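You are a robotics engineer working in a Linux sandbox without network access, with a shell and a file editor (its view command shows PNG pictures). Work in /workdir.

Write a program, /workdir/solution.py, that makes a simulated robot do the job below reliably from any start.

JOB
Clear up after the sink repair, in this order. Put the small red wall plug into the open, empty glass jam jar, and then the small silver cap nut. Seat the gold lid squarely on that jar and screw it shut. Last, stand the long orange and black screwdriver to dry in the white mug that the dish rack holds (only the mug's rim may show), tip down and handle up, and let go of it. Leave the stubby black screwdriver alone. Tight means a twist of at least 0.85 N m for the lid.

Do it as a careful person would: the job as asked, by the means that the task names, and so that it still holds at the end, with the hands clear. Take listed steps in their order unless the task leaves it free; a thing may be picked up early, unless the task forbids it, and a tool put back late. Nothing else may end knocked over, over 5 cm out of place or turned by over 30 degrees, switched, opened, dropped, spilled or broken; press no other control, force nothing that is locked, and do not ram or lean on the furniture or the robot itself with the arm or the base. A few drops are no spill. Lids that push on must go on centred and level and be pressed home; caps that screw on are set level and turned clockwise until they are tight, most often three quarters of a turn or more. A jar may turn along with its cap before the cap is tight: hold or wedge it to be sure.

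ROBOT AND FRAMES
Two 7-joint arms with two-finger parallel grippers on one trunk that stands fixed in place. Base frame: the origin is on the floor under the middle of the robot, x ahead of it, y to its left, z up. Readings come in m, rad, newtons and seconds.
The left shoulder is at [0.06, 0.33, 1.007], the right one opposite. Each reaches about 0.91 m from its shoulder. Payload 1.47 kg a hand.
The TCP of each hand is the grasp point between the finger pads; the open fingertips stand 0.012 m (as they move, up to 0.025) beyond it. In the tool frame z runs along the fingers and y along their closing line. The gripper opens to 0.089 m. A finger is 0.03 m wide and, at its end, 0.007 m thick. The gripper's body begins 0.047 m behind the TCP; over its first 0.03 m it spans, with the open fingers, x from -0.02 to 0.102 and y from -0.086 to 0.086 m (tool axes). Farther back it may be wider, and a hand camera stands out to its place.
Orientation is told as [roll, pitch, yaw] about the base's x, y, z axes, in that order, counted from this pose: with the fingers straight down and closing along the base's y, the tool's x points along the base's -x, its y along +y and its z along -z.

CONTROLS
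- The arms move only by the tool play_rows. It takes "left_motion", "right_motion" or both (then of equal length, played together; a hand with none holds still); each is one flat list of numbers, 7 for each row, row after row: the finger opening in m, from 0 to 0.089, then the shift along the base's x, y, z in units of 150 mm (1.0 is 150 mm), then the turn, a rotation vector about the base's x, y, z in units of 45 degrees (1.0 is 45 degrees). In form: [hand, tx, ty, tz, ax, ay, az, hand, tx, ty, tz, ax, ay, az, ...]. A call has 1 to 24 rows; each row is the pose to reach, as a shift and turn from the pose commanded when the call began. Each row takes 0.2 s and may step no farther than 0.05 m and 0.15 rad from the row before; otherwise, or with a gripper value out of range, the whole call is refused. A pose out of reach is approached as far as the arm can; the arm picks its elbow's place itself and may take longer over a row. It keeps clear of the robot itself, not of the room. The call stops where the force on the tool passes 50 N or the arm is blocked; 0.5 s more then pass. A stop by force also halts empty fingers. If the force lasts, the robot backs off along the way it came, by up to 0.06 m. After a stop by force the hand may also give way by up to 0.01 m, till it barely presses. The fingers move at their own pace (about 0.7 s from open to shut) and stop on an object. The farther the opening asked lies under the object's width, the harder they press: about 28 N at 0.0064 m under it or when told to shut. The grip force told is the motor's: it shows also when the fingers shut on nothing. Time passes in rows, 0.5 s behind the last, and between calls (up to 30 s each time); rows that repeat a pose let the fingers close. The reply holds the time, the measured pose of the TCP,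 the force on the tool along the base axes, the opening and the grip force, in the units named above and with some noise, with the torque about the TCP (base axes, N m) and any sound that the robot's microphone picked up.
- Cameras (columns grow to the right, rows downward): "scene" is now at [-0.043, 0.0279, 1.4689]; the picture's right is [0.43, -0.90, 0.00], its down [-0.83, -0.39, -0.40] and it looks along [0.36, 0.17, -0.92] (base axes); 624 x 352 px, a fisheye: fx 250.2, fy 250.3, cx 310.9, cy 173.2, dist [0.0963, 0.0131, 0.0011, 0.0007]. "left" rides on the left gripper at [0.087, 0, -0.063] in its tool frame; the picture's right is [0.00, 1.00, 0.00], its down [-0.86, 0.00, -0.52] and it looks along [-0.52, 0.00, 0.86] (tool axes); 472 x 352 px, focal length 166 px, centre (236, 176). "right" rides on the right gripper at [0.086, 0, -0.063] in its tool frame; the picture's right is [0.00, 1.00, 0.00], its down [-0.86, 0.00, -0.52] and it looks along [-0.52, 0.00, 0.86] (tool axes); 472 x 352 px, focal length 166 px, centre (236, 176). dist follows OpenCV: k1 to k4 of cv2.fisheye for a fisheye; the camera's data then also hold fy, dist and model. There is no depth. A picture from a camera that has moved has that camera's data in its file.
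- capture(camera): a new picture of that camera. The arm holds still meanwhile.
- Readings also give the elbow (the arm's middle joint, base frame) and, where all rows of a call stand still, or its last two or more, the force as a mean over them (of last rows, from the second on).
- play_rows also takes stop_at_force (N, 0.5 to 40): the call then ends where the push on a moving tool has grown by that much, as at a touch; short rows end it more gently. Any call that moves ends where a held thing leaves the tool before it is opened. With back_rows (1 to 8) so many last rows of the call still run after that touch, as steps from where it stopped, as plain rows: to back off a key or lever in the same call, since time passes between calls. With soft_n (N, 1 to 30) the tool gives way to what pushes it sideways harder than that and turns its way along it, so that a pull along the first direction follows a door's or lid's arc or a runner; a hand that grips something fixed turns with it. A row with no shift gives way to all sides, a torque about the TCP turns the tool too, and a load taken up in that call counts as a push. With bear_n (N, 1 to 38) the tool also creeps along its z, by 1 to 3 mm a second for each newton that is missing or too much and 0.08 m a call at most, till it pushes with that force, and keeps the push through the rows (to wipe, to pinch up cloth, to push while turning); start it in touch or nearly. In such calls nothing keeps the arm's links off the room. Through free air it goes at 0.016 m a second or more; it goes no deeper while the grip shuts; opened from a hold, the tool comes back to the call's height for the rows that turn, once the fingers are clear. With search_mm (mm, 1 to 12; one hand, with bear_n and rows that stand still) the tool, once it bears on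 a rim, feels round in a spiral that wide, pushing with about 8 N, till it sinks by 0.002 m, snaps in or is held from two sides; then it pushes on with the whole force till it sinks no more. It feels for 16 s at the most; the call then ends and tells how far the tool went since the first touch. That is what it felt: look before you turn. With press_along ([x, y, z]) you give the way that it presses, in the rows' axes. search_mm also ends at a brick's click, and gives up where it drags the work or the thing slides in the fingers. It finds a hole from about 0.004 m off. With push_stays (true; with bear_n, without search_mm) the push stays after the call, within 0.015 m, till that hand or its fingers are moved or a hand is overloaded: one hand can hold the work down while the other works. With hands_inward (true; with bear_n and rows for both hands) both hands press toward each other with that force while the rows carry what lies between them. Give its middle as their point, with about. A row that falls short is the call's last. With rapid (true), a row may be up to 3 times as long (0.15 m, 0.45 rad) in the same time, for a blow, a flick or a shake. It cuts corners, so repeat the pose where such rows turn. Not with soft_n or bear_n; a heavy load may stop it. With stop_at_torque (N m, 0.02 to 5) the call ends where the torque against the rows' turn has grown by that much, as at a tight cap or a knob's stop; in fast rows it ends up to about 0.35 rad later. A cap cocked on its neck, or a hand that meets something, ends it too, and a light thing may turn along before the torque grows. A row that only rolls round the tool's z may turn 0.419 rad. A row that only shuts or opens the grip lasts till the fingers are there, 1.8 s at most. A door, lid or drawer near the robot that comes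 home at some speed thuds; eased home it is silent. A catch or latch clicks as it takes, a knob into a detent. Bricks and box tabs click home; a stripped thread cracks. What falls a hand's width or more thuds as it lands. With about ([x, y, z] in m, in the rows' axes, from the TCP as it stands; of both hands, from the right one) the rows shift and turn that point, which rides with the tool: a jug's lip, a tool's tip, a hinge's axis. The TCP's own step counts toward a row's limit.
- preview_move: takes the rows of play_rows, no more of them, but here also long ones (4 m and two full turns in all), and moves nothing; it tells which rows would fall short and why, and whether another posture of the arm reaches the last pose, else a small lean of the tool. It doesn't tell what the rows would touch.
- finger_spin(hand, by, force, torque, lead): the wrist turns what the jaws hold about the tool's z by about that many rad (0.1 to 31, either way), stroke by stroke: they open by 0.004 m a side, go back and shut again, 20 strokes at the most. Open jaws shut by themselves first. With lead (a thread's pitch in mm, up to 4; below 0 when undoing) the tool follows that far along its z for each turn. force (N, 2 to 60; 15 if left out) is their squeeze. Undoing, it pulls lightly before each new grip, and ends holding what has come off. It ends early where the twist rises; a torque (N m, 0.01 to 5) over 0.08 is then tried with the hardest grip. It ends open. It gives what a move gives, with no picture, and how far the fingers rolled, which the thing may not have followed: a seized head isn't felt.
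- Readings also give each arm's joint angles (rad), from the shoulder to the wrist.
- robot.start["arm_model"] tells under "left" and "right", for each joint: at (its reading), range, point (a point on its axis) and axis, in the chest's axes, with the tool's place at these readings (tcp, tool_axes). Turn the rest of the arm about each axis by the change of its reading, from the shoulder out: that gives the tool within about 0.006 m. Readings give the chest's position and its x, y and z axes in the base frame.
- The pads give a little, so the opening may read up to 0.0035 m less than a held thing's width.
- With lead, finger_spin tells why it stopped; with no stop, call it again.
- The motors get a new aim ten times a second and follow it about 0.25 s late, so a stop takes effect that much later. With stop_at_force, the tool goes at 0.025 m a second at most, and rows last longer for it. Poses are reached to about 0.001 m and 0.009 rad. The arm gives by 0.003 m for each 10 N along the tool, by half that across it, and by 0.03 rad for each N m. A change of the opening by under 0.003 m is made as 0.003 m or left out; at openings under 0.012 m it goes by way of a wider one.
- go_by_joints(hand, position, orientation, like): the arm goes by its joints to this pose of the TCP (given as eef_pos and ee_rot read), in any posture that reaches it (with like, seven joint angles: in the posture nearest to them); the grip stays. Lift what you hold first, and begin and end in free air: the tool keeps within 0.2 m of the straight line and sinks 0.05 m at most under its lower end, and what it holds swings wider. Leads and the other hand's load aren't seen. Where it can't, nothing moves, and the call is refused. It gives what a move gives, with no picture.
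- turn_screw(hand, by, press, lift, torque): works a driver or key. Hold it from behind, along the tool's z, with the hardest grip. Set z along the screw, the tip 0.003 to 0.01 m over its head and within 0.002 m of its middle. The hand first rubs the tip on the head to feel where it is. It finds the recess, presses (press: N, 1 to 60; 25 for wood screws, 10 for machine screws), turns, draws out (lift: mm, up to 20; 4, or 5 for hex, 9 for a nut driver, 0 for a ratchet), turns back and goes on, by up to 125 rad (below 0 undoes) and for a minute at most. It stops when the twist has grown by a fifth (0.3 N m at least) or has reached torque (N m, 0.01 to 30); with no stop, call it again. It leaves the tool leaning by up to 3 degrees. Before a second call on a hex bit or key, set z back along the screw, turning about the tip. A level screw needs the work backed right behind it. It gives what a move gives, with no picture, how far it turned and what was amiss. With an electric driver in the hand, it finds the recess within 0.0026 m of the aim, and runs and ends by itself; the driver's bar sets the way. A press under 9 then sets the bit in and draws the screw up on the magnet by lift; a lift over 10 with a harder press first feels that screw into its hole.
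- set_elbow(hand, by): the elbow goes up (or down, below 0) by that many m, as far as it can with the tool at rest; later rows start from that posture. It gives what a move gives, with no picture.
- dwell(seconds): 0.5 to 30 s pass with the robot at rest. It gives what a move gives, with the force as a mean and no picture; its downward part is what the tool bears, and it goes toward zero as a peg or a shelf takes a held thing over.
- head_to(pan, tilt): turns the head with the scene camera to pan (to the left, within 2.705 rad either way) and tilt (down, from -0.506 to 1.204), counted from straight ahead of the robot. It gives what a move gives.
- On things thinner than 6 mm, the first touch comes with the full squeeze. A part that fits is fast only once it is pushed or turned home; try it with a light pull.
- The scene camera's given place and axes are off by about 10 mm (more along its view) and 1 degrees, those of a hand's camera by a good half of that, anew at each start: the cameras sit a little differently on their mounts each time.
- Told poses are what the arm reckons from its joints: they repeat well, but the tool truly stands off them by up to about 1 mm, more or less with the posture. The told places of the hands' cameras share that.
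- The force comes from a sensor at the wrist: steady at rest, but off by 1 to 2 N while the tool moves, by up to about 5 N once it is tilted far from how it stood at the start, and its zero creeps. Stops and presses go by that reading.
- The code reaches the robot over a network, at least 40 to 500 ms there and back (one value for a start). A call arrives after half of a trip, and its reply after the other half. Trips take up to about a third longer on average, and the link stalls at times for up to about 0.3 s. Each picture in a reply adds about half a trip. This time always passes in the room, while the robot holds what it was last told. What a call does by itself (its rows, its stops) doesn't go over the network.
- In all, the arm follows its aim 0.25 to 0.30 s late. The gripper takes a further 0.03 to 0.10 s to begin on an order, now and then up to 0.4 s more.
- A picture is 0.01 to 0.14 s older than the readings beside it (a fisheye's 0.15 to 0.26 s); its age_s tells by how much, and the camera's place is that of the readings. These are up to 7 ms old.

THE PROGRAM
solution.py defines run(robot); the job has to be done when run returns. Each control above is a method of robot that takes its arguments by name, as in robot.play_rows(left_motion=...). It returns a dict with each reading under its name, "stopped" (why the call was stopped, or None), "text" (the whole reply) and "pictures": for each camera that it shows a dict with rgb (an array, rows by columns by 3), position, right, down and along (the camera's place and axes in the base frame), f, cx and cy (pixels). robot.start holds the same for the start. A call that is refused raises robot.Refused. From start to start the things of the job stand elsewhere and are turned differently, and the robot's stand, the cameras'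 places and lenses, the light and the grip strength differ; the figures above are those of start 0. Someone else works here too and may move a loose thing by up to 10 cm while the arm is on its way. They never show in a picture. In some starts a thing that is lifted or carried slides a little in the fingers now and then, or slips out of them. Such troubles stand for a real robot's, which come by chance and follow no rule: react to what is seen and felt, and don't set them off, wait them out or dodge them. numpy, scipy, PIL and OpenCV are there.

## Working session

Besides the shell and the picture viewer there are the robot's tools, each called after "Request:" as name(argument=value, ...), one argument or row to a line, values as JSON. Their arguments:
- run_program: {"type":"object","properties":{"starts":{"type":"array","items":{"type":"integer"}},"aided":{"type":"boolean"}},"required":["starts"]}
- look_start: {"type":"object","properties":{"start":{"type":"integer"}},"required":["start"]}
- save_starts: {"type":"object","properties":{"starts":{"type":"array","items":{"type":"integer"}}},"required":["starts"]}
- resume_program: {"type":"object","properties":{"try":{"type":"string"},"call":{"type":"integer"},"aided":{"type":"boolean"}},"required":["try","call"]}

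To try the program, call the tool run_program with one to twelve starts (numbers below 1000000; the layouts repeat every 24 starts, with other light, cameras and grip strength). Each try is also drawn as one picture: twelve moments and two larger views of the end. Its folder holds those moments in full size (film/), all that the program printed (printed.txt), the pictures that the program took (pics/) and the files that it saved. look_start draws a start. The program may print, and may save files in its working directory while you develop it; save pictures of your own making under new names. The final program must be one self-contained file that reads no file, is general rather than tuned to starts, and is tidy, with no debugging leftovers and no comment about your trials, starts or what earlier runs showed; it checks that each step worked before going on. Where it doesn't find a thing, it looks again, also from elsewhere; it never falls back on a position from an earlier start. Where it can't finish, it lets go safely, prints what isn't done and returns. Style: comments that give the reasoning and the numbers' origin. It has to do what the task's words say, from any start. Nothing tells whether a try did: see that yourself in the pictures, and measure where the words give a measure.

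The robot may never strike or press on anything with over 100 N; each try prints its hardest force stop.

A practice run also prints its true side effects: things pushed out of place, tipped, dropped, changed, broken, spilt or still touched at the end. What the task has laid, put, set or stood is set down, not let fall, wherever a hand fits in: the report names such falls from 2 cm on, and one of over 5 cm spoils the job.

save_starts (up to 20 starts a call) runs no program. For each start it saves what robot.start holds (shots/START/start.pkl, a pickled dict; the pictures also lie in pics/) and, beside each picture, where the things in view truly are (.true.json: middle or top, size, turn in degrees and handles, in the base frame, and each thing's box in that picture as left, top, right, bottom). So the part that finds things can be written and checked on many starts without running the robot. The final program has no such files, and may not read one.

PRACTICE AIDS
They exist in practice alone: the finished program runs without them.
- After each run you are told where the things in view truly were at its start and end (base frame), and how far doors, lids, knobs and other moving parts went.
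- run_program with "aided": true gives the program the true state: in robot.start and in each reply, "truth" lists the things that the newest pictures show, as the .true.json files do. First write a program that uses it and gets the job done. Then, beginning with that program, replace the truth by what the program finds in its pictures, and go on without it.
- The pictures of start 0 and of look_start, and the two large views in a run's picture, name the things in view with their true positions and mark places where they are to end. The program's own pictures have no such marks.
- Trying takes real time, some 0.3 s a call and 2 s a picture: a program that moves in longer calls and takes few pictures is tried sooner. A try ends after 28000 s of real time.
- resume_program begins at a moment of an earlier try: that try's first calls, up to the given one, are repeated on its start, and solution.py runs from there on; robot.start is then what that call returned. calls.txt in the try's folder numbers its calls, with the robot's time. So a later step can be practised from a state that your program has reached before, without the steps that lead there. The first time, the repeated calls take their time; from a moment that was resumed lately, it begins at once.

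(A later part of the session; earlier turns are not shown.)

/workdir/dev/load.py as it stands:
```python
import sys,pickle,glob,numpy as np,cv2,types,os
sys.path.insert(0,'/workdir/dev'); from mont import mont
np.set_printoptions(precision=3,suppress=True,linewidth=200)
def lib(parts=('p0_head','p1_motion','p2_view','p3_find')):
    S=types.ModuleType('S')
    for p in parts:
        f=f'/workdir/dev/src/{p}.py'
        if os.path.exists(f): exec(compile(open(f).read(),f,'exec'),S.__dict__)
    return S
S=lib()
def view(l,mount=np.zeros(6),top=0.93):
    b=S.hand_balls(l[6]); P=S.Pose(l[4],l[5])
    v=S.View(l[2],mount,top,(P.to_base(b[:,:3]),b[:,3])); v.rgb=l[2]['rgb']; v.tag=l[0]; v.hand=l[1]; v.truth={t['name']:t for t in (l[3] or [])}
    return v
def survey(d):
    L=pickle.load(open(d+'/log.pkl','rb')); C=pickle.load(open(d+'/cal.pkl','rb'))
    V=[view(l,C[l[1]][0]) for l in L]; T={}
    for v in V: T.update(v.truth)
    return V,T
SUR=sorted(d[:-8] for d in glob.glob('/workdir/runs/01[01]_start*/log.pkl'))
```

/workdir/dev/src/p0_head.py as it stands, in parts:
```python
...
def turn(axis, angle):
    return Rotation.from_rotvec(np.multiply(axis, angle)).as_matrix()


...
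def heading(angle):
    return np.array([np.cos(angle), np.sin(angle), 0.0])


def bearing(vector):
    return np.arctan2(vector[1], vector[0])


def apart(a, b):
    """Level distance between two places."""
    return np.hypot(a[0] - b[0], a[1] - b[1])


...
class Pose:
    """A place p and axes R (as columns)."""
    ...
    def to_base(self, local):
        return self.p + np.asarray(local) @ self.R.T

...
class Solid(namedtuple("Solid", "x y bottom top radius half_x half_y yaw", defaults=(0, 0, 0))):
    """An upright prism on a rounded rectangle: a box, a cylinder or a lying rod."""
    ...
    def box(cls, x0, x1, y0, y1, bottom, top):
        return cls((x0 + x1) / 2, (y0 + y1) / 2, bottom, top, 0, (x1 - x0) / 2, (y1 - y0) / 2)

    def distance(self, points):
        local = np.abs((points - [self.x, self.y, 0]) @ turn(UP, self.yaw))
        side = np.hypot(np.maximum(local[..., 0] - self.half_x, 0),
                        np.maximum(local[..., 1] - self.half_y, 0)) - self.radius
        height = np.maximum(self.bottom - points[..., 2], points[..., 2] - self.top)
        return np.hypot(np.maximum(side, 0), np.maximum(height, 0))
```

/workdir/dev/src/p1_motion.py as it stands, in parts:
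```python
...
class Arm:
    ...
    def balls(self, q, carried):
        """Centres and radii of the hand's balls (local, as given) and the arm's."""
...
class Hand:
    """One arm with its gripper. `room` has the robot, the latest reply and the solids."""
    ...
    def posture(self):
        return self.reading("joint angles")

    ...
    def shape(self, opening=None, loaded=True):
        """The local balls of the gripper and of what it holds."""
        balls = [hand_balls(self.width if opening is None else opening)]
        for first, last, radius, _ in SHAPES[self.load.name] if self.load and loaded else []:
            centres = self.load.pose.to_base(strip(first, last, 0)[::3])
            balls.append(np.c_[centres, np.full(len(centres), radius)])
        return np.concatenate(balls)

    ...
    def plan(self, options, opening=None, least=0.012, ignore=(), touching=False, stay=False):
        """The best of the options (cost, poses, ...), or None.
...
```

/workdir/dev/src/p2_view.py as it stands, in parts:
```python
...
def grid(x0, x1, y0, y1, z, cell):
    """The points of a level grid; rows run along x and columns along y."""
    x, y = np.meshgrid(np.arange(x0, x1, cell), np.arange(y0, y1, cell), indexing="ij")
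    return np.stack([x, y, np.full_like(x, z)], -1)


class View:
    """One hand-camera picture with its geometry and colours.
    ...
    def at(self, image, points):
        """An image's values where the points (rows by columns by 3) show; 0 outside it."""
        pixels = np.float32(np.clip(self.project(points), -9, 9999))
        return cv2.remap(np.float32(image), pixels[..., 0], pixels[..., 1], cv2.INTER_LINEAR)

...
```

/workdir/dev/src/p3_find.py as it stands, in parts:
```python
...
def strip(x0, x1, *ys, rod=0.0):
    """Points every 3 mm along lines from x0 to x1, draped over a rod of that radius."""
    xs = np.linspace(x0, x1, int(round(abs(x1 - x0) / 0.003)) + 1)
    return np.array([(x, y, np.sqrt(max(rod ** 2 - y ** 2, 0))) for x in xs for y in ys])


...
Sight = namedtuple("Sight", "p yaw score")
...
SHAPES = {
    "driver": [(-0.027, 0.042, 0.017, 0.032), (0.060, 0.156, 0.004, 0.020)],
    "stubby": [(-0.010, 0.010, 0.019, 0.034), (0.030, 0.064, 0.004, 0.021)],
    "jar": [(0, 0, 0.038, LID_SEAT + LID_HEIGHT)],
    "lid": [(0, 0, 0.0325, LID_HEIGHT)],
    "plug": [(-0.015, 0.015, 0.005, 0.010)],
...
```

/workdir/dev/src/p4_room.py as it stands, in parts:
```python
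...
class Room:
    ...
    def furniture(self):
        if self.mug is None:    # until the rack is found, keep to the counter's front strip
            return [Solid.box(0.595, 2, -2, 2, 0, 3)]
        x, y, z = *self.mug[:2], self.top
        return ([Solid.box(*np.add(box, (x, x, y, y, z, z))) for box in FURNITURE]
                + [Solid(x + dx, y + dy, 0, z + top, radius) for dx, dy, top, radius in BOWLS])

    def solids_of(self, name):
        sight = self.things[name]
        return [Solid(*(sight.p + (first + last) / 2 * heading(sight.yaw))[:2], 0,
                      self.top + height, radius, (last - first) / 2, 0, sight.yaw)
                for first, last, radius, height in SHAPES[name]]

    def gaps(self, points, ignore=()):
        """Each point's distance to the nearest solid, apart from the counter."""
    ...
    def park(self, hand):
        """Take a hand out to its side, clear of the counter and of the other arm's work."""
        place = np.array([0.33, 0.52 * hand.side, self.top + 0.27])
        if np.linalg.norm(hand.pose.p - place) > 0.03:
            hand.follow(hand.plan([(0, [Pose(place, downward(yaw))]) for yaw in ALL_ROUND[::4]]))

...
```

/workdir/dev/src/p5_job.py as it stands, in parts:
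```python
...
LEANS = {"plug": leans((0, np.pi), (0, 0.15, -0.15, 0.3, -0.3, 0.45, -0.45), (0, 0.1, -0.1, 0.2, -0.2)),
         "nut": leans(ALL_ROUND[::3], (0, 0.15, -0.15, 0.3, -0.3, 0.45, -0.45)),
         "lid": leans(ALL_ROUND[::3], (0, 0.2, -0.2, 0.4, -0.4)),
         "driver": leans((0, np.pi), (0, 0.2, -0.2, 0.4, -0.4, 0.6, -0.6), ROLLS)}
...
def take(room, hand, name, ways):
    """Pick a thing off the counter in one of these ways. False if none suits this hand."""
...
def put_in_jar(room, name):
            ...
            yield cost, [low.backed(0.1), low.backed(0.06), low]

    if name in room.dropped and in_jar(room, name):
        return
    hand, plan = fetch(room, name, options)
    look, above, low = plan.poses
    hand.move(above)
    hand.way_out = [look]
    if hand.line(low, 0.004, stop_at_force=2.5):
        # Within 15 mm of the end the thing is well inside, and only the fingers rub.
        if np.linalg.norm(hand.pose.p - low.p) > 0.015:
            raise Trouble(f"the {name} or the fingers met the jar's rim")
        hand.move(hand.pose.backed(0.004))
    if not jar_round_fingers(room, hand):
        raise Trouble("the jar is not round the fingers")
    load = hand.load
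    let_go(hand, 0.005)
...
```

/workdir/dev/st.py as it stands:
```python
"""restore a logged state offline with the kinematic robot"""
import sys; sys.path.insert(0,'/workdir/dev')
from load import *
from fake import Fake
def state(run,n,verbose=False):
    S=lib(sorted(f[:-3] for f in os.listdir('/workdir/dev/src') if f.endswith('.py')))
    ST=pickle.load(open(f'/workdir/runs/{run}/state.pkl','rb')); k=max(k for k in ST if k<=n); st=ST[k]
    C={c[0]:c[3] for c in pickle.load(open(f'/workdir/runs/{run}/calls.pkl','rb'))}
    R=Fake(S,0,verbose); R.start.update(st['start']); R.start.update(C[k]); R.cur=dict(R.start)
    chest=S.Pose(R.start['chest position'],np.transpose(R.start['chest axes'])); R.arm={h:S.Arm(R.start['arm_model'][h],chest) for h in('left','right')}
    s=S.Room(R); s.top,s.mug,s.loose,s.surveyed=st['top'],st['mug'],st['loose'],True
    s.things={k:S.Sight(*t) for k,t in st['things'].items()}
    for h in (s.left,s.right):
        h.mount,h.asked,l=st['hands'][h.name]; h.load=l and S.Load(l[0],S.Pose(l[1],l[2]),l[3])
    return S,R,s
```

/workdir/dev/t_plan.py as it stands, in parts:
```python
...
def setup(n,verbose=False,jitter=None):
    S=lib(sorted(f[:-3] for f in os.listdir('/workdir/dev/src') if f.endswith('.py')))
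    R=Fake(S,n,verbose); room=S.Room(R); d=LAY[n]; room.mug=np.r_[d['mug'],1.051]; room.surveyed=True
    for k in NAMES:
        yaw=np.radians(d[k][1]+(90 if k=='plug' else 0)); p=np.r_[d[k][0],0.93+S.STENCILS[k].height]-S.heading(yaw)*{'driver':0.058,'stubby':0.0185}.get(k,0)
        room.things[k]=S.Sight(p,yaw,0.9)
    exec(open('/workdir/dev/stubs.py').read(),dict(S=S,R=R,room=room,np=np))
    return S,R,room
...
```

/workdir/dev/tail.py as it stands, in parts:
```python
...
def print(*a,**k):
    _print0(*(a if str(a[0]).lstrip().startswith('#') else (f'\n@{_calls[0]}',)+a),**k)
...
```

View /tmp/p.png

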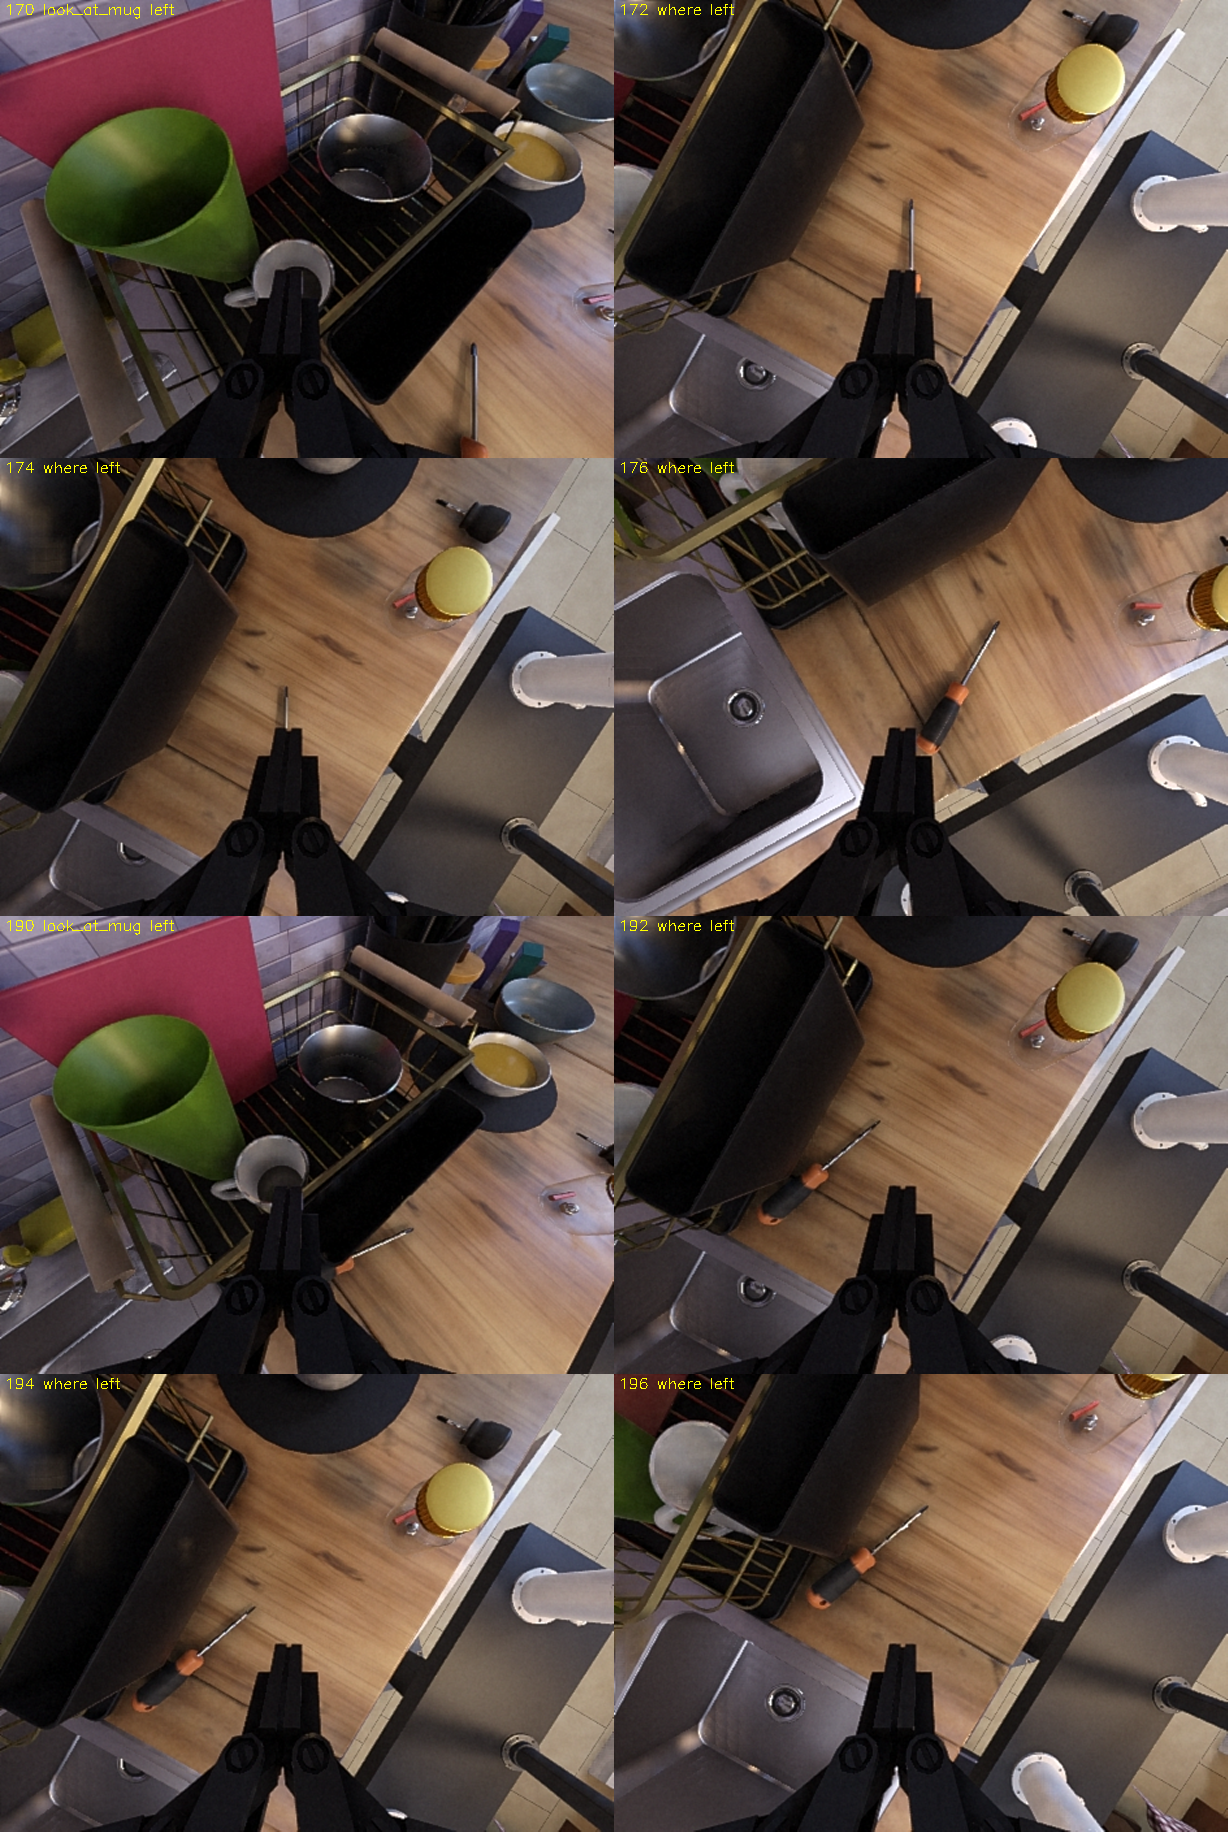

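```bash
cd /workdir; cat dev/stubs.py; cat > dev/t_cover.py <<'E'
"""where can a thing not be taken?  t_cover.py name count seed"""
import sys; sys.path.insert(0,'/workdir/dev')
from t_plan import *
name,count,seed=sys.argv[1],int(sys.argv[2]),int(sys.argv[3]); rng=np.random.default_rng(seed); res=[]
class Found(Exception): pass
while len(res)<count:
    n=int(rng.integers(24)); S,R,room=setup(n)
    for k in {'plug':[],'nut':['plug'],'lid':['plug','nut'],'driver':['plug','nut','lid']}[name]: room.things.pop(k)
    for h in room.hands: room.park(h)
    old=room.things.pop(name); x,y,_=room.mug
    for _ in range(10):
        while True:
            a=rng.uniform(0,2*np.pi); p=old.p+np.sqrt(rng.random())*0.14*S.heading(a); yaw=rng.uniform(0,2*np.pi)
            th=S.Pose(p,S.turn(S.UP,yaw)); ok=True
            for a0,a1,r,_h in S.SHAPES[name]:
                o=th.to_base(S.strip(a0,a1,0)); ok&=room.gaps(o).min()>r-0.003
            if ok and p[0]>x+S.FRONT_EDGE+0.02 and p[1]<y+S.SINK_EDGE: break
        room.things[name]=S.Sight(p,yaw,0.9)
        def follow(h,plan):
            if plan: raise Found(plan.cost)
        f0=S.Hand.follow; S.Hand.follow=follow; cost=None
        try:
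            if hasattr(S,'take_anyhow'): S.take_anyhow(room,room.hands,name)
            else:
                for h in sorted(room.hands,key=lambda h:S.apart(h.shoulder,p)): S.take(room,h,name,S.LEANS[name])
        except Found as f: cost=f.args[0]
        except S.Trouble as t: pass
        S.Hand.follow=f0; room.things.pop(name,None)
        res.append((n,p[0]-x,p[1]-y,yaw,cost))
        if cost is None:
            near=min(room.things,key=lambda k:min(s.distance(p) for s in room.solids_of(k)))
            print(n,'rel mug %.3f %.3f'%(p[0]-x,p[1]-y),'abs %.2f %.2f'%tuple(p[:2]),'yaw %d'%np.degrees(yaw),'furn %.3f'%min(s.distance(p) for s in room.furniture()),near,'%.3f'%min(s.distance(p) for s in room.solids_of(near)),'bearing %d'%np.degrees(S.bearing(room.things[near].p-p)),flush=True)
print(name,'fails',sum(r[4] is None for r in res),'of',len(res))
E
export OMP_NUM_THREADS=1 OPENBLAS_NUM_THREADS=1; (python3 dev/t_cover.py plug 200 1; python3 dev/t_cover.py lid 150 1) > /tmp/a.txt 2>&1 & (python3 dev/t_cover.py nut 200 1; python3 dev/t_cover.py driver 200 1) > /tmp/b.txt 2>&1; wait; cat /tmp/a.txt /tmp/b.txt
```

```text
S.Hand.look=lambda s,*a:None
S.Room.notice=lambda s,v,w=None:True
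S.Stencil.near=lambda s,v,top,place,within:S.Sight(np.r_[place[:2],top+s.height],0,1)
S.jar_round_fingers=lambda *a:True
S.driver_stands=lambda *a:True
def feel(s,goal,*a,**k): s.line(goal); return 0.0
S.Hand.feel=feel
pr=R.play_rows
def play(**kw):
    r=pr(**kw)
    for h in(room.left,room.right):
        if h.name+'_motion' in kw:
            p=np.array(r[h.name+'_eef_pos']); w=r[h.name+'_grip_width']
            if h.load: w=max(w,h.load.width)
            for k,t in room.things.items():
                if S.apart(p,t.p)<0.02 and p[2]<(0.975 if k!='jar' else 1.0): w=max(w,S.GRASPS[k].closed if k in S.GRASPS else 0.074)
            if h.load is None and h.asked==0 and abs(p[2]-1.04)<0.004 and S.apart(p,room.things['jar'].p)<0.01:
                w=0.064; r[h.name+'_moment']=[0,0,r[h.name+'_moment'][2]+0.15]
            elif h.asked>0: r[h.name+'_moment']=[0,0,0]
            r[h.name+'_grip_width']=w
    return r
R.play_rows=play; R.dwell=lambda **k:R.cur
11 rel mug -0.254 -0.150 abs 0.53 -0.00 yaw 14 furn 0.142 lid 0.009 bearing -105
12 rel mug -0.231 -0.338 abs 0.50 -0.19 yaw 98 furn 0.119 jar 0.010 bearing -168
12 rel mug -0.214 -0.346 abs 0.52 -0.20 yaw 88 furn 0.101 jar 0.026 bearing -178
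12 rel mug -0.307 -0.180 abs 0.43 -0.03 yaw 38 furn 0.195 lid 0.011 bearing -12
7 rel mug -0.320 -0.030 abs 0.52 0.07 yaw 87 furn 0.208 nut 0.011 bearing -135
15 rel mug -0.130 -0.233 abs 0.71 -0.13 yaw 249 furn 0.018 nut 0.052 bearing -153
15 rel mug -0.180 -0.238 abs 0.65 -0.14 yaw 355 furn 0.068 nut 0.013 bearing -101
5 rel mug -0.233 -0.216 abs 0.55 -0.07 yaw 220 furn 0.121 lid 0.009 bearing 141
5 rel mug -0.191 -0.033 abs 0.59 0.12 yaw 51 furn 0.079 nut 0.016 bearing 107
9 rel mug -0.370 -0.029 abs 0.41 0.12 yaw 340 furn 0.258 driver 0.010 bearing 21
9 rel mug -0.249 -0.076 abs 0.54 0.07 yaw 292 furn 0.137 nut 0.011 bearing -142
15 rel mug -0.295 -0.282 abs 0.54 -0.18 yaw 355 furn 0.183 jar 0.009 bearing -127
15 rel mug -0.311 -0.200 abs 0.52 -0.10 yaw 103 furn 0.199 lid 0.014 bearing 12
15 rel mug -0.260 -0.233 abs 0.58 -0.13 yaw 33 furn 0.148 lid 0.011 bearing 96
6 rel mug -0.294 -0.267 abs 0.44 -0.17 yaw 326 furn 0.182 jar 0.013 bearing -86
6 rel mug -0.248 -0.242 abs 0.49 -0.14 yaw 227 furn 0.136 lid 0.022 bearing 108
7 rel mug -0.349 -0.040 abs 0.49 0.06 yaw 253 furn 0.237 nut 0.005 bearing -18
12 rel mug -0.282 -0.283 abs 0.45 -0.13 yaw 3 furn 0.170 jar 0.027 bearing -86
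16 rel mug -0.324 -0.043 abs 0.46 0.11 yaw 38 furn 0.212 driver 0.016 bearing 89
15 rel mug -0.245 -0.224 abs 0.59 -0.12 yaw 184 furn 0.133 lid 0.007 bearing 120
15 rel mug -0.257 -0.336 abs 0.58 -0.24 yaw 254 furn 0.142 jar 0.030 bearing 165
15 rel mug -0.245 -0.154 abs 0.59 -0.05 yaw 132 furn 0.133 lid 0.009 bearing -118
17 rel mug -0.257 -0.146 abs 0.53 0.00 yaw 168 furn 0.145 lid 0.013 bearing -99
17 rel mug -0.225 -0.203 abs 0.56 -0.05 yaw 42 furn 0.113 lid 0.010 bearing 161
22 rel mug -0.236 -0.147 abs 0.55 0.00 yaw 164 furn 0.124 lid 0.019 bearing -123
22 rel mug -0.259 -0.244 abs 0.53 -0.09 yaw 291 furn 0.147 lid 0.021 bearing 96
22 rel mug -0.140 -0.112 abs 0.64 0.04 yaw 302 furn 0.028 driver 0.038 bearing 135
8 rel mug -0.353 -0.143 abs 0.48 -0.04 yaw 27 furn 0.241 driver 0.004 bearing 92
19 rel mug -0.271 -0.145 abs 0.46 0.01 yaw 209 furn 0.159 lid 0.013 bearing -82
19 rel mug -0.217 -0.197 abs 0.52 -0.05 yaw 222 furn 0.105 lid 0.016 bearing 171
plug fails 30 of 200
lid fails 0 of 150
11 rel mug -0.269 -0.238 abs 0.52 -0.09 yaw 341 furn 0.157 lid 0.016 bearing 84
12 rel mug -0.307 -0.194 abs 0.43 -0.04 yaw 77 furn 0.195 lid 0.010 bearing 5
10 rel mug -0.122 -0.185 abs 0.66 -0.03 yaw 290 furn 0.010 lid 0.110 bearing -177
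8 rel mug -0.127 -0.097 abs 0.71 0.00 yaw 33 furn 0.015 lid 0.134 bearing -146
16 rel mug -0.080 -0.300 abs 0.71 -0.15 yaw 121 furn 0.015 lid 0.183 bearing 149
16 rel mug -0.126 -0.210 abs 0.66 -0.06 yaw 33 furn 0.014 lid 0.108 bearing 171
23 rel mug -0.124 -0.273 abs 0.66 -0.12 yaw 99 furn 0.012 lid 0.131 bearing 149
23 rel mug -0.270 -0.247 abs 0.51 -0.10 yaw 347 furn 0.158 jar 0.014 bearing -128
23 rel mug -0.127 -0.196 abs 0.66 -0.05 yaw 70 furn 0.015 driver 0.084 bearing 105
18 rel mug -0.271 -0.233 abs 0.46 -0.13 yaw 62 furn 0.159 lid 0.011 bearing 82
23 rel mug -0.262 -0.319 abs 0.52 -0.17 yaw 126 furn 0.153 jar 0.014 bearing 143
23 rel mug -0.057 -0.302 abs 0.73 -0.15 yaw 312 furn 0.017 lid 0.204 bearing 151
23 rel mug -0.278 -0.237 abs 0.51 -0.09 yaw 110 furn 0.166 lid 0.016 bearing 74
23 rel mug -0.260 -0.250 abs 0.52 -0.10 yaw 288 furn 0.148 jar 0.019 bearing -138
7 rel mug -0.325 0.011 abs 0.51 0.11 yaw 329 furn 0.213 driver 0.012 bearing 86
19 rel mug -0.052 -0.293 abs 0.68 -0.14 yaw 48 furn 0.008 jar 0.181 bearing 176
19 rel mug -0.225 -0.179 abs 0.51 -0.03 yaw 258 furn 0.113 lid 0.009 bearing -164
19 rel mug -0.079 -0.315 abs 0.66 -0.16 yaw 146 furn 0.030 jar 0.157 bearing 169
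18 rel mug -0.249 -0.289 abs 0.49 -0.19 yaw 77 furn 0.137 jar 0.009 bearing -147
18 rel mug -0.244 -0.232 abs 0.49 -0.13 yaw 188 furn 0.132 lid 0.014 bearing 116
18 rel mug -0.329 -0.229 abs 0.41 -0.13 yaw 83 furn 0.217 driver 0.020 bearing -141
18 rel mug -0.260 -0.146 abs 0.48 -0.05 yaw 132 furn 0.148 lid 0.011 bearing -97
4 rel mug -0.234 -0.029 abs 0.60 0.12 yaw 85 furn 0.122 driver 0.007 bearing 31
4 rel mug -0.174 -0.043 abs 0.66 0.11 yaw 125 furn 0.062 driver 0.008 bearing 135
4 rel mug -0.293 -0.160 abs 0.54 -0.01 yaw 78 furn 0.181 lid 0.008 bearing -47
9 rel mug -0.302 -0.214 abs 0.48 -0.06 yaw 52 furn 0.190 lid 0.012 bearing 32
18 rel mug -0.303 -0.204 abs 0.43 -0.10 yaw 246 furn 0.191 lid 0.008 bearing 20
18 rel mug -0.327 -0.243 abs 0.41 -0.14 yaw 281 furn 0.215 driver 0.022 bearing -156
nut fails 28 of 200
driver fails 0 of 200
```

```bash
cd /workdir; cat dev/load.py; cat > dev/ortho.py <<'E'
"""ortho.py run looks z : level maps at a height over the counter, with a grid relative to the mug"""
import sys; sys.path.insert(0,'/workdir/dev')
from load import *
import cv2
S=lib(sorted(f[:-3] for f in os.listdir('/workdir/dev/src') if f.endswith('.py')))
L=pickle.load(open(sys.argv[1]+'/log.pkl','rb')); ims=[]
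for spec in sys.argv[2].split(','):
    n,z=spec.split(':'); l=[l for l in L if l[9]==int(n)][0]; mug=L[-1][11]
    v=S.View(l[2],l[7],l[8],(np.array([[0,0,9.]]),np.array([.01])))
    c=0.0008; g=S.grid(mug[0]-0.2,mug[0]+0.0,mug[1]-0.62,mug[1]+0.22,l[8]+float(z),c)
    im=np.uint8(np.clip(255*(v.at(l[2]['rgb'],g)/255)**0.55,0,255))[::-1,::-1,::-1].copy()
    H,W=im.shape[:2]
    for x in np.arange(-0.18,0,0.02):
        r=H-1-int((x+0.2)/c); im[r,::6]=(0,255,255); cv2.putText(im,'%.2f'%x,(0,r),0,0.35,(0,255,255))
    for y in np.arange(-0.6,0.22,0.05):
        k=W-1-int((y+0.62)/c); im[::6,k]=(0,255,255); cv2.putText(im,'%.2f'%y,(k,H-3),0,0.35,(0,255,255))
    cv2.putText(im,spec,(40,14),0,0.5,(0,0,255),2); ims.append(im)
cv2.imwrite('/tmp/p.png',np.vstack(ims))
E
python3 dev/ortho.py runs/025_start30 196:0,196:0.02,174:0,174:0.02,196:0.15
```

```text
import sys,pickle,glob,numpy as np,cv2,types,os
sys.path.insert(0,'/workdir/dev'); from mont import mont
np.set_printoptions(precision=3,suppress=True,linewidth=200)
def lib(parts=('p0_head','p1_motion','p2_view','p3_find')):
    S=types.ModuleType('S')
    for p in parts:
        f=f'/workdir/dev/src/{p}.py'
        if os.path.exists(f): exec(compile(open(f).read(),f,'exec'),S.__dict__)
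    return S
S=lib()
def view(l,mount=np.zeros(6),top=0.93):
    b=S.hand_balls(l[6]); P=S.Pose(l[4],l[5])
    v=S.View(l[2],mount,top,(P.to_base(b[:,:3]),b[:,3])); v.rgb=l[2]['rgb']; v.tag=l[0]; v.hand=l[1]; v.truth={t['name']:t for t in (l[3] or [])}
    return v
def survey(d):
    L=pickle.load(open(d+'/log.pkl','rb')); C=pickle.load(open(d+'/cal.pkl','rb'))
    V=[view(l,C[l[1]][0]) for l in L]; T={}
    for v in V: T.update(v.truth)
    return V,T
SUR=sorted(d[:-8] for d in glob.glob('/workdir/runs/01[01]_start*/log.pkl'))
```

View /tmp/p.png

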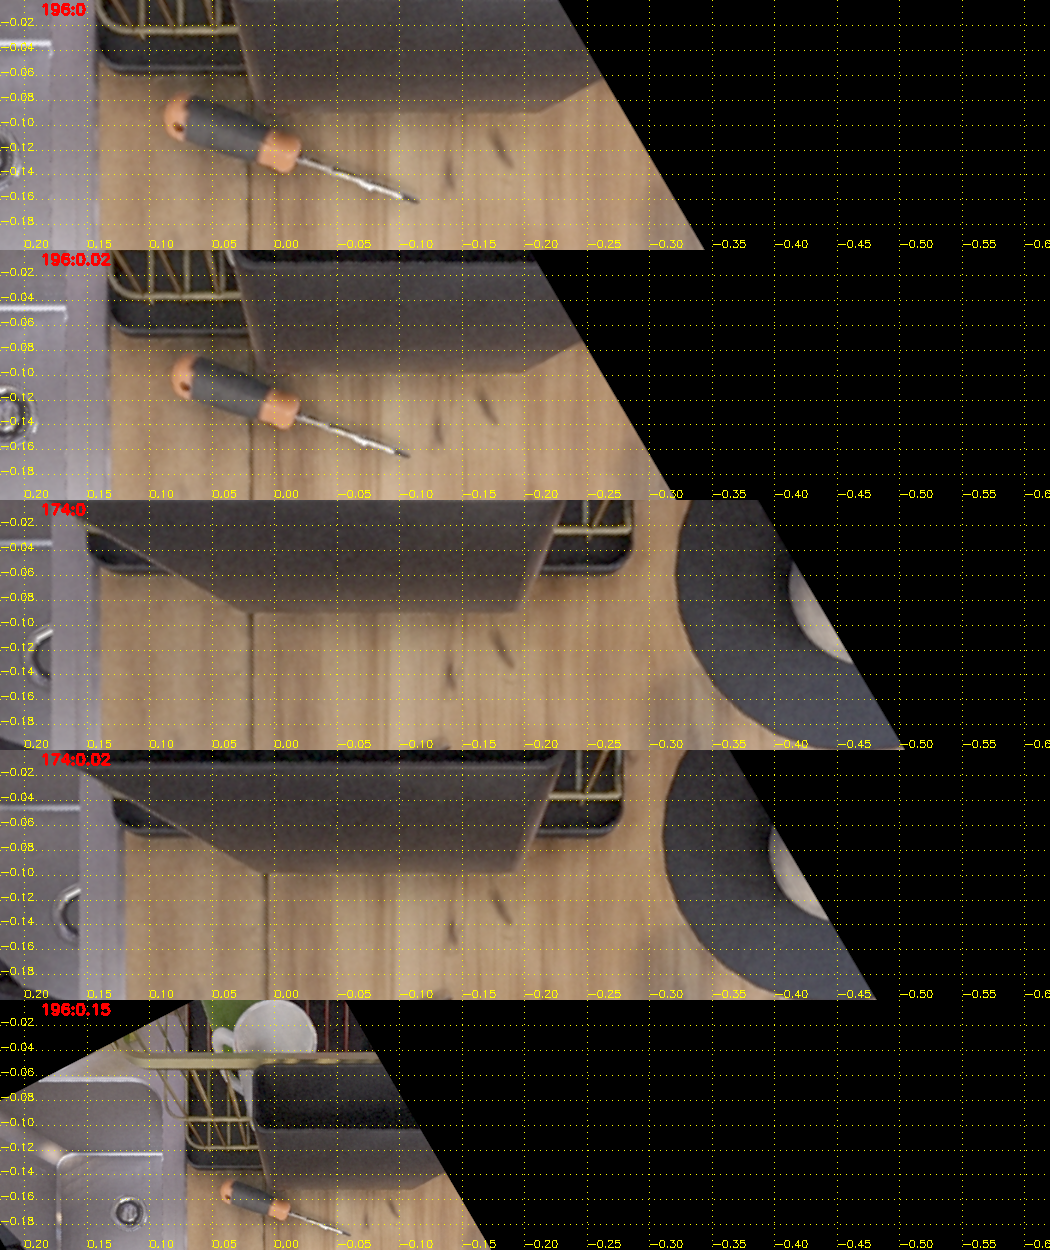

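```bash
cd /workdir; cat > /tmp/d5.py <<'E'
import sys; sys.path.insert(0,'/workdir/dev')
from st import *
def rep(run,n,qs):
    S,R,room=state(run,n); h=room.left
    for q in qs:
        q=h.posture if q is None else np.array(q); c,r=h.arm.balls(q[None],h.shape()); c=c[0]; n0=len(h.shape())
        oc,orr=h.other.arm.balls(h.other.posture[None],h.other.shape())
        d=np.linalg.norm(c[:,None]-oc[0],axis=2)-r[:,None]-orr; i,j=np.unravel_index(d.argmin(),d.shape)
        head=S.Solid.box(-0.2, 0.02, -0.08, 0.08, 0, 1.56).distance(c)-r
        print(run,n,'arms %.3f'%d.min(),i-n0,j-n0,c[i],'head %.3f'%head.min(),c[head.argmin()],'axis dist %.3f'%(np.hypot(c[:,0]+0.05,c[:,1])-r).min())
rep('025_start33',101,[[1.314, 0.398, 0.061, 1.77, -1.547, 1.434, 2.158],[1.269, 0.374, 0.073, 1.716, -1.4,1.434,2.158]])
rep('025_start33',104,[None]); rep('025_start33',112,[None])
import glob
for d in sorted(glob.glob('/workdir/runs/02[125]_*')):
    C=pickle.load(open(d+'/calls.pkl','rb')); n=[c[0] for c in C if c[2].get('stop_at_force')==5][0]
    rep(d.split('/')[-1],n-1,[None])
E
python3 /tmp/d5.py
```

```text
025_start33 101 arms 0.037 16 1 [ 0.149 -0.213  1.088] head 0.046 [0.113 0.102 1.302] axis dist 0.130
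025_start33 101 arms 0.052 16 1 [ 0.17  -0.217  1.126] head 0.055 [0.12  0.114 1.311] axis dist 0.141
025_start33 104 arms 0.073 16 1 [ 0.188 -0.202  1.102] head 0.062 [0.127 0.115 1.308] axis dist 0.150
025_start33 112 arms 0.050 16 1 [ 0.167 -0.217  1.126] head 0.055 [0.12  0.114 1.311] axis dist 0.141
021_start0 109 arms 0.324 -44 0 [ 0.334 -0.044  1.045] head 0.135 [0.055 0.261 1.33 ] axis dist 0.232
021_start20 110 arms 0.127 16 1 [ 0.123 -0.103  1.059] head 0.042 [0.104 0.116 1.277] axis dist 0.130
022_start10 115 arms 0.336 -44 0 [ 0.392 -0.093  1.045] head 0.183 [0.06  0.33  1.007] axis dist 0.278
022_start13 101 arms 0.388 -44 0 [ 0.477 -0.136  1.046] head 0.179 [0.111 0.312 1.089] axis dist 0.278
022_start15 110 arms 0.072 16 1 [ 0.182 -0.202  1.088] head 0.038 [0.106 0.097 1.299] axis dist 0.133
022_start18 99 arms 0.322 -44 0 [ 0.406 -0.141  1.046] head 0.182 [0.098 0.32  1.097] axis dist 0.278
022_start2 129 arms 0.101 16 1 [ 0.21  -0.193  1.087] head 0.060 [0.114 0.169 1.251] axis dist 0.165
022_start21 179 arms 0.400 -44 0 [ 0.474 -0.102  1.046] head 0.183 [0.06  0.33  1.007] axis dist 0.278
022_start4 156 arms 0.141 16 1 [ 0.233 -0.156  1.088] head 0.045 [0.109 0.112 1.306] axis dist 0.145
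022_start5 107 arms 0.347 -44 0 [ 0.435 -0.143  1.046] head 0.183 [0.06  0.33  1.007] axis dist 0.278
025_start25 102 arms 0.318 -44 0 [ 0.413 -0.162  1.044] head 0.161 [0.165 0.26  1.276] axis dist 0.265
025_start27 103 arms 0.334 -41 -5 [ 0.468 -0.155  1.068] head 0.170 [0.153 0.28  1.173] axis dist 0.273
025_start30 102 arms 0.071 16 1 [ 0.119 -0.151  1.087] head 0.045 [0.115 0.09  1.279] axis dist 0.128
025_start31 104 arms 0.375 -41 -5 [ 0.522 -0.129  1.068] head 0.177 [0.118 0.306 1.083] axis dist 0.278
025_start32 118 arms 0.337 -41 -50 [ 0.499 -0.211  1.068] head 0.163 [0.172 0.257 1.151] axis dist 0.267
025_start33 118 arms 0.078 16 1 [ 0.144 -0.163  1.059] head 0.054 [0.114 0.124 1.308] axis dist 0.136
025_start35 116 arms 0.359 -44 0 [ 0.444 -0.134  1.045] head 0.168 [0.138 0.286 1.182] axis dist 0.272
025_start36 131 arms 0.341 -44 0 [ 0.418 -0.123  1.046] head 0.168 [0.125 0.293 1.189] axis dist 0.271
```

```bash
cd /workdir && wc -l dev/src/*.py solution.py && cat dev/build.sh && cat dev/src/p0_head.py
```

```text
   107 dev/src/p0_head.py
   381 dev/src/p1_motion.py
   160 dev/src/p2_view.py
   167 dev/src/p3_find.py
   222 dev/src/p4_room.py
   570 dev/src/p5_job.py
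  1688 solution.py
  3295 total
#!/bin/bash
cd /workdir; cat dev/src/p[0-9]_*.py > solution.py; [ "$1" = clean ] || cat dev/${1:-tail}.py >> solution.py; python3 -m py_compile solution.py && wc -l solution.py
"""Clear up after the sink repair.

The wall plug and then the cap nut go into the jam jar, the lid is screwed on while
the other hand holds the jar, and the long screwdriver is stood in the rack's mug.

Everything is found with the two hand cameras, which are first calibrated on the
counter's wood grain. Each grasp and each move is chosen against a rough solid model
of the robot, the furniture and the things seen. Units are m, rad and N; places are in
the base frame unless they are called local (tool frame).
"""
import itertools
from collections import namedtuple
from functools import partial

import cv2
import numpy as np
from scipy.optimize import least_squares
from scipy.spatial.transform import Rotation

X, Y, UP = np.eye(3)
FINGERS_DOWN = np.diag([-1.0, 1.0, -1.0])   # tool axes at roll = pitch = yaw = 0
WIDE_OPEN = 0.089
COUNTER_GUESS = 0.93    # a usual counter height; the calibration starts from it


class Trouble(Exception):
    """A step did not work out; the message says what was seen or felt."""


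# ---------------------------------------------------------------- geometry

def turn(axis, angle):
    return Rotation.from_rotvec(np.multiply(axis, angle)).as_matrix()


def unit(vectors):
    return vectors / np.linalg.norm(vectors, axis=-1, keepdims=True)


def heading(angle):
    return np.array([np.cos(angle), np.sin(angle), 0.0])


def bearing(vector):
    return np.arctan2(vector[1], vector[0])


def apart(a, b):
    """Level distance between two places."""
    return np.hypot(a[0] - b[0], a[1] - b[1])


def downward(yaw, pitch=0.0, roll=0.0):
    """Tool axes with the camera looking toward yaw; pitch swings the fingers that way."""
    return turn(UP, yaw) @ turn(Y, -pitch) @ turn(X, roll) @ FINGERS_DOWN


def level(yaw, dip=0.0):
    """Tool axes with the fingers toward yaw, dip under the level, and the camera on top."""
    return downward(yaw + np.pi, dip - np.pi / 2)


class Pose:
    """A place p and axes R (as columns)."""

    def __init__(self, p, R):
        self.p, self.R = np.array(p, float), np.array(R, float)

    def moved(self, shift):
        return Pose(self.p + shift, self.R)

    def backed(self, length):
        return self.moved(-length * self.R[:, 2])

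    def turned(self, rotation, about=None):
        about = self.p if about is None else about
        return Pose(about + rotation @ (self.p - about), rotation @ self.R)

    def to_base(self, local):
        return self.p + np.asarray(local) @ self.R.T

    def to_local(self, points):
        return (np.asarray(points) - self.p) @ self.R

    def step_to(self, other):
        """The shift and the rotation vector that lead to another pose."""
        return other.p - self.p, Rotation.from_matrix(other.R @ self.R.T).as_rotvec()

    def is_near(self, other, length, angle):
        shift, twist = self.step_to(other)
        return np.linalg.norm(shift) < length and np.linalg.norm(twist) < angle


class Solid(namedtuple("Solid", "x y bottom top radius half_x half_y yaw", defaults=(0, 0, 0))):
    """An upright prism on a rounded rectangle: a box, a cylinder or a lying rod."""

    @classmethod
    def box(cls, x0, x1, y0, y1, bottom, top):
        return cls((x0 + x1) / 2, (y0 + y1) / 2, bottom, top, 0, (x1 - x0) / 2, (y1 - y0) / 2)

    def distance(self, points):
        local = np.abs((points - [self.x, self.y, 0]) @ turn(UP, self.yaw))
        side = np.hypot(np.maximum(local[..., 0] - self.half_x, 0),
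                        np.maximum(local[..., 1] - self.half_y, 0)) - self.radius
        height = np.maximum(self.bottom - points[..., 2], points[..., 2] - self.top)
        return np.hypot(np.maximum(side, 0), np.maximum(height, 0))
```

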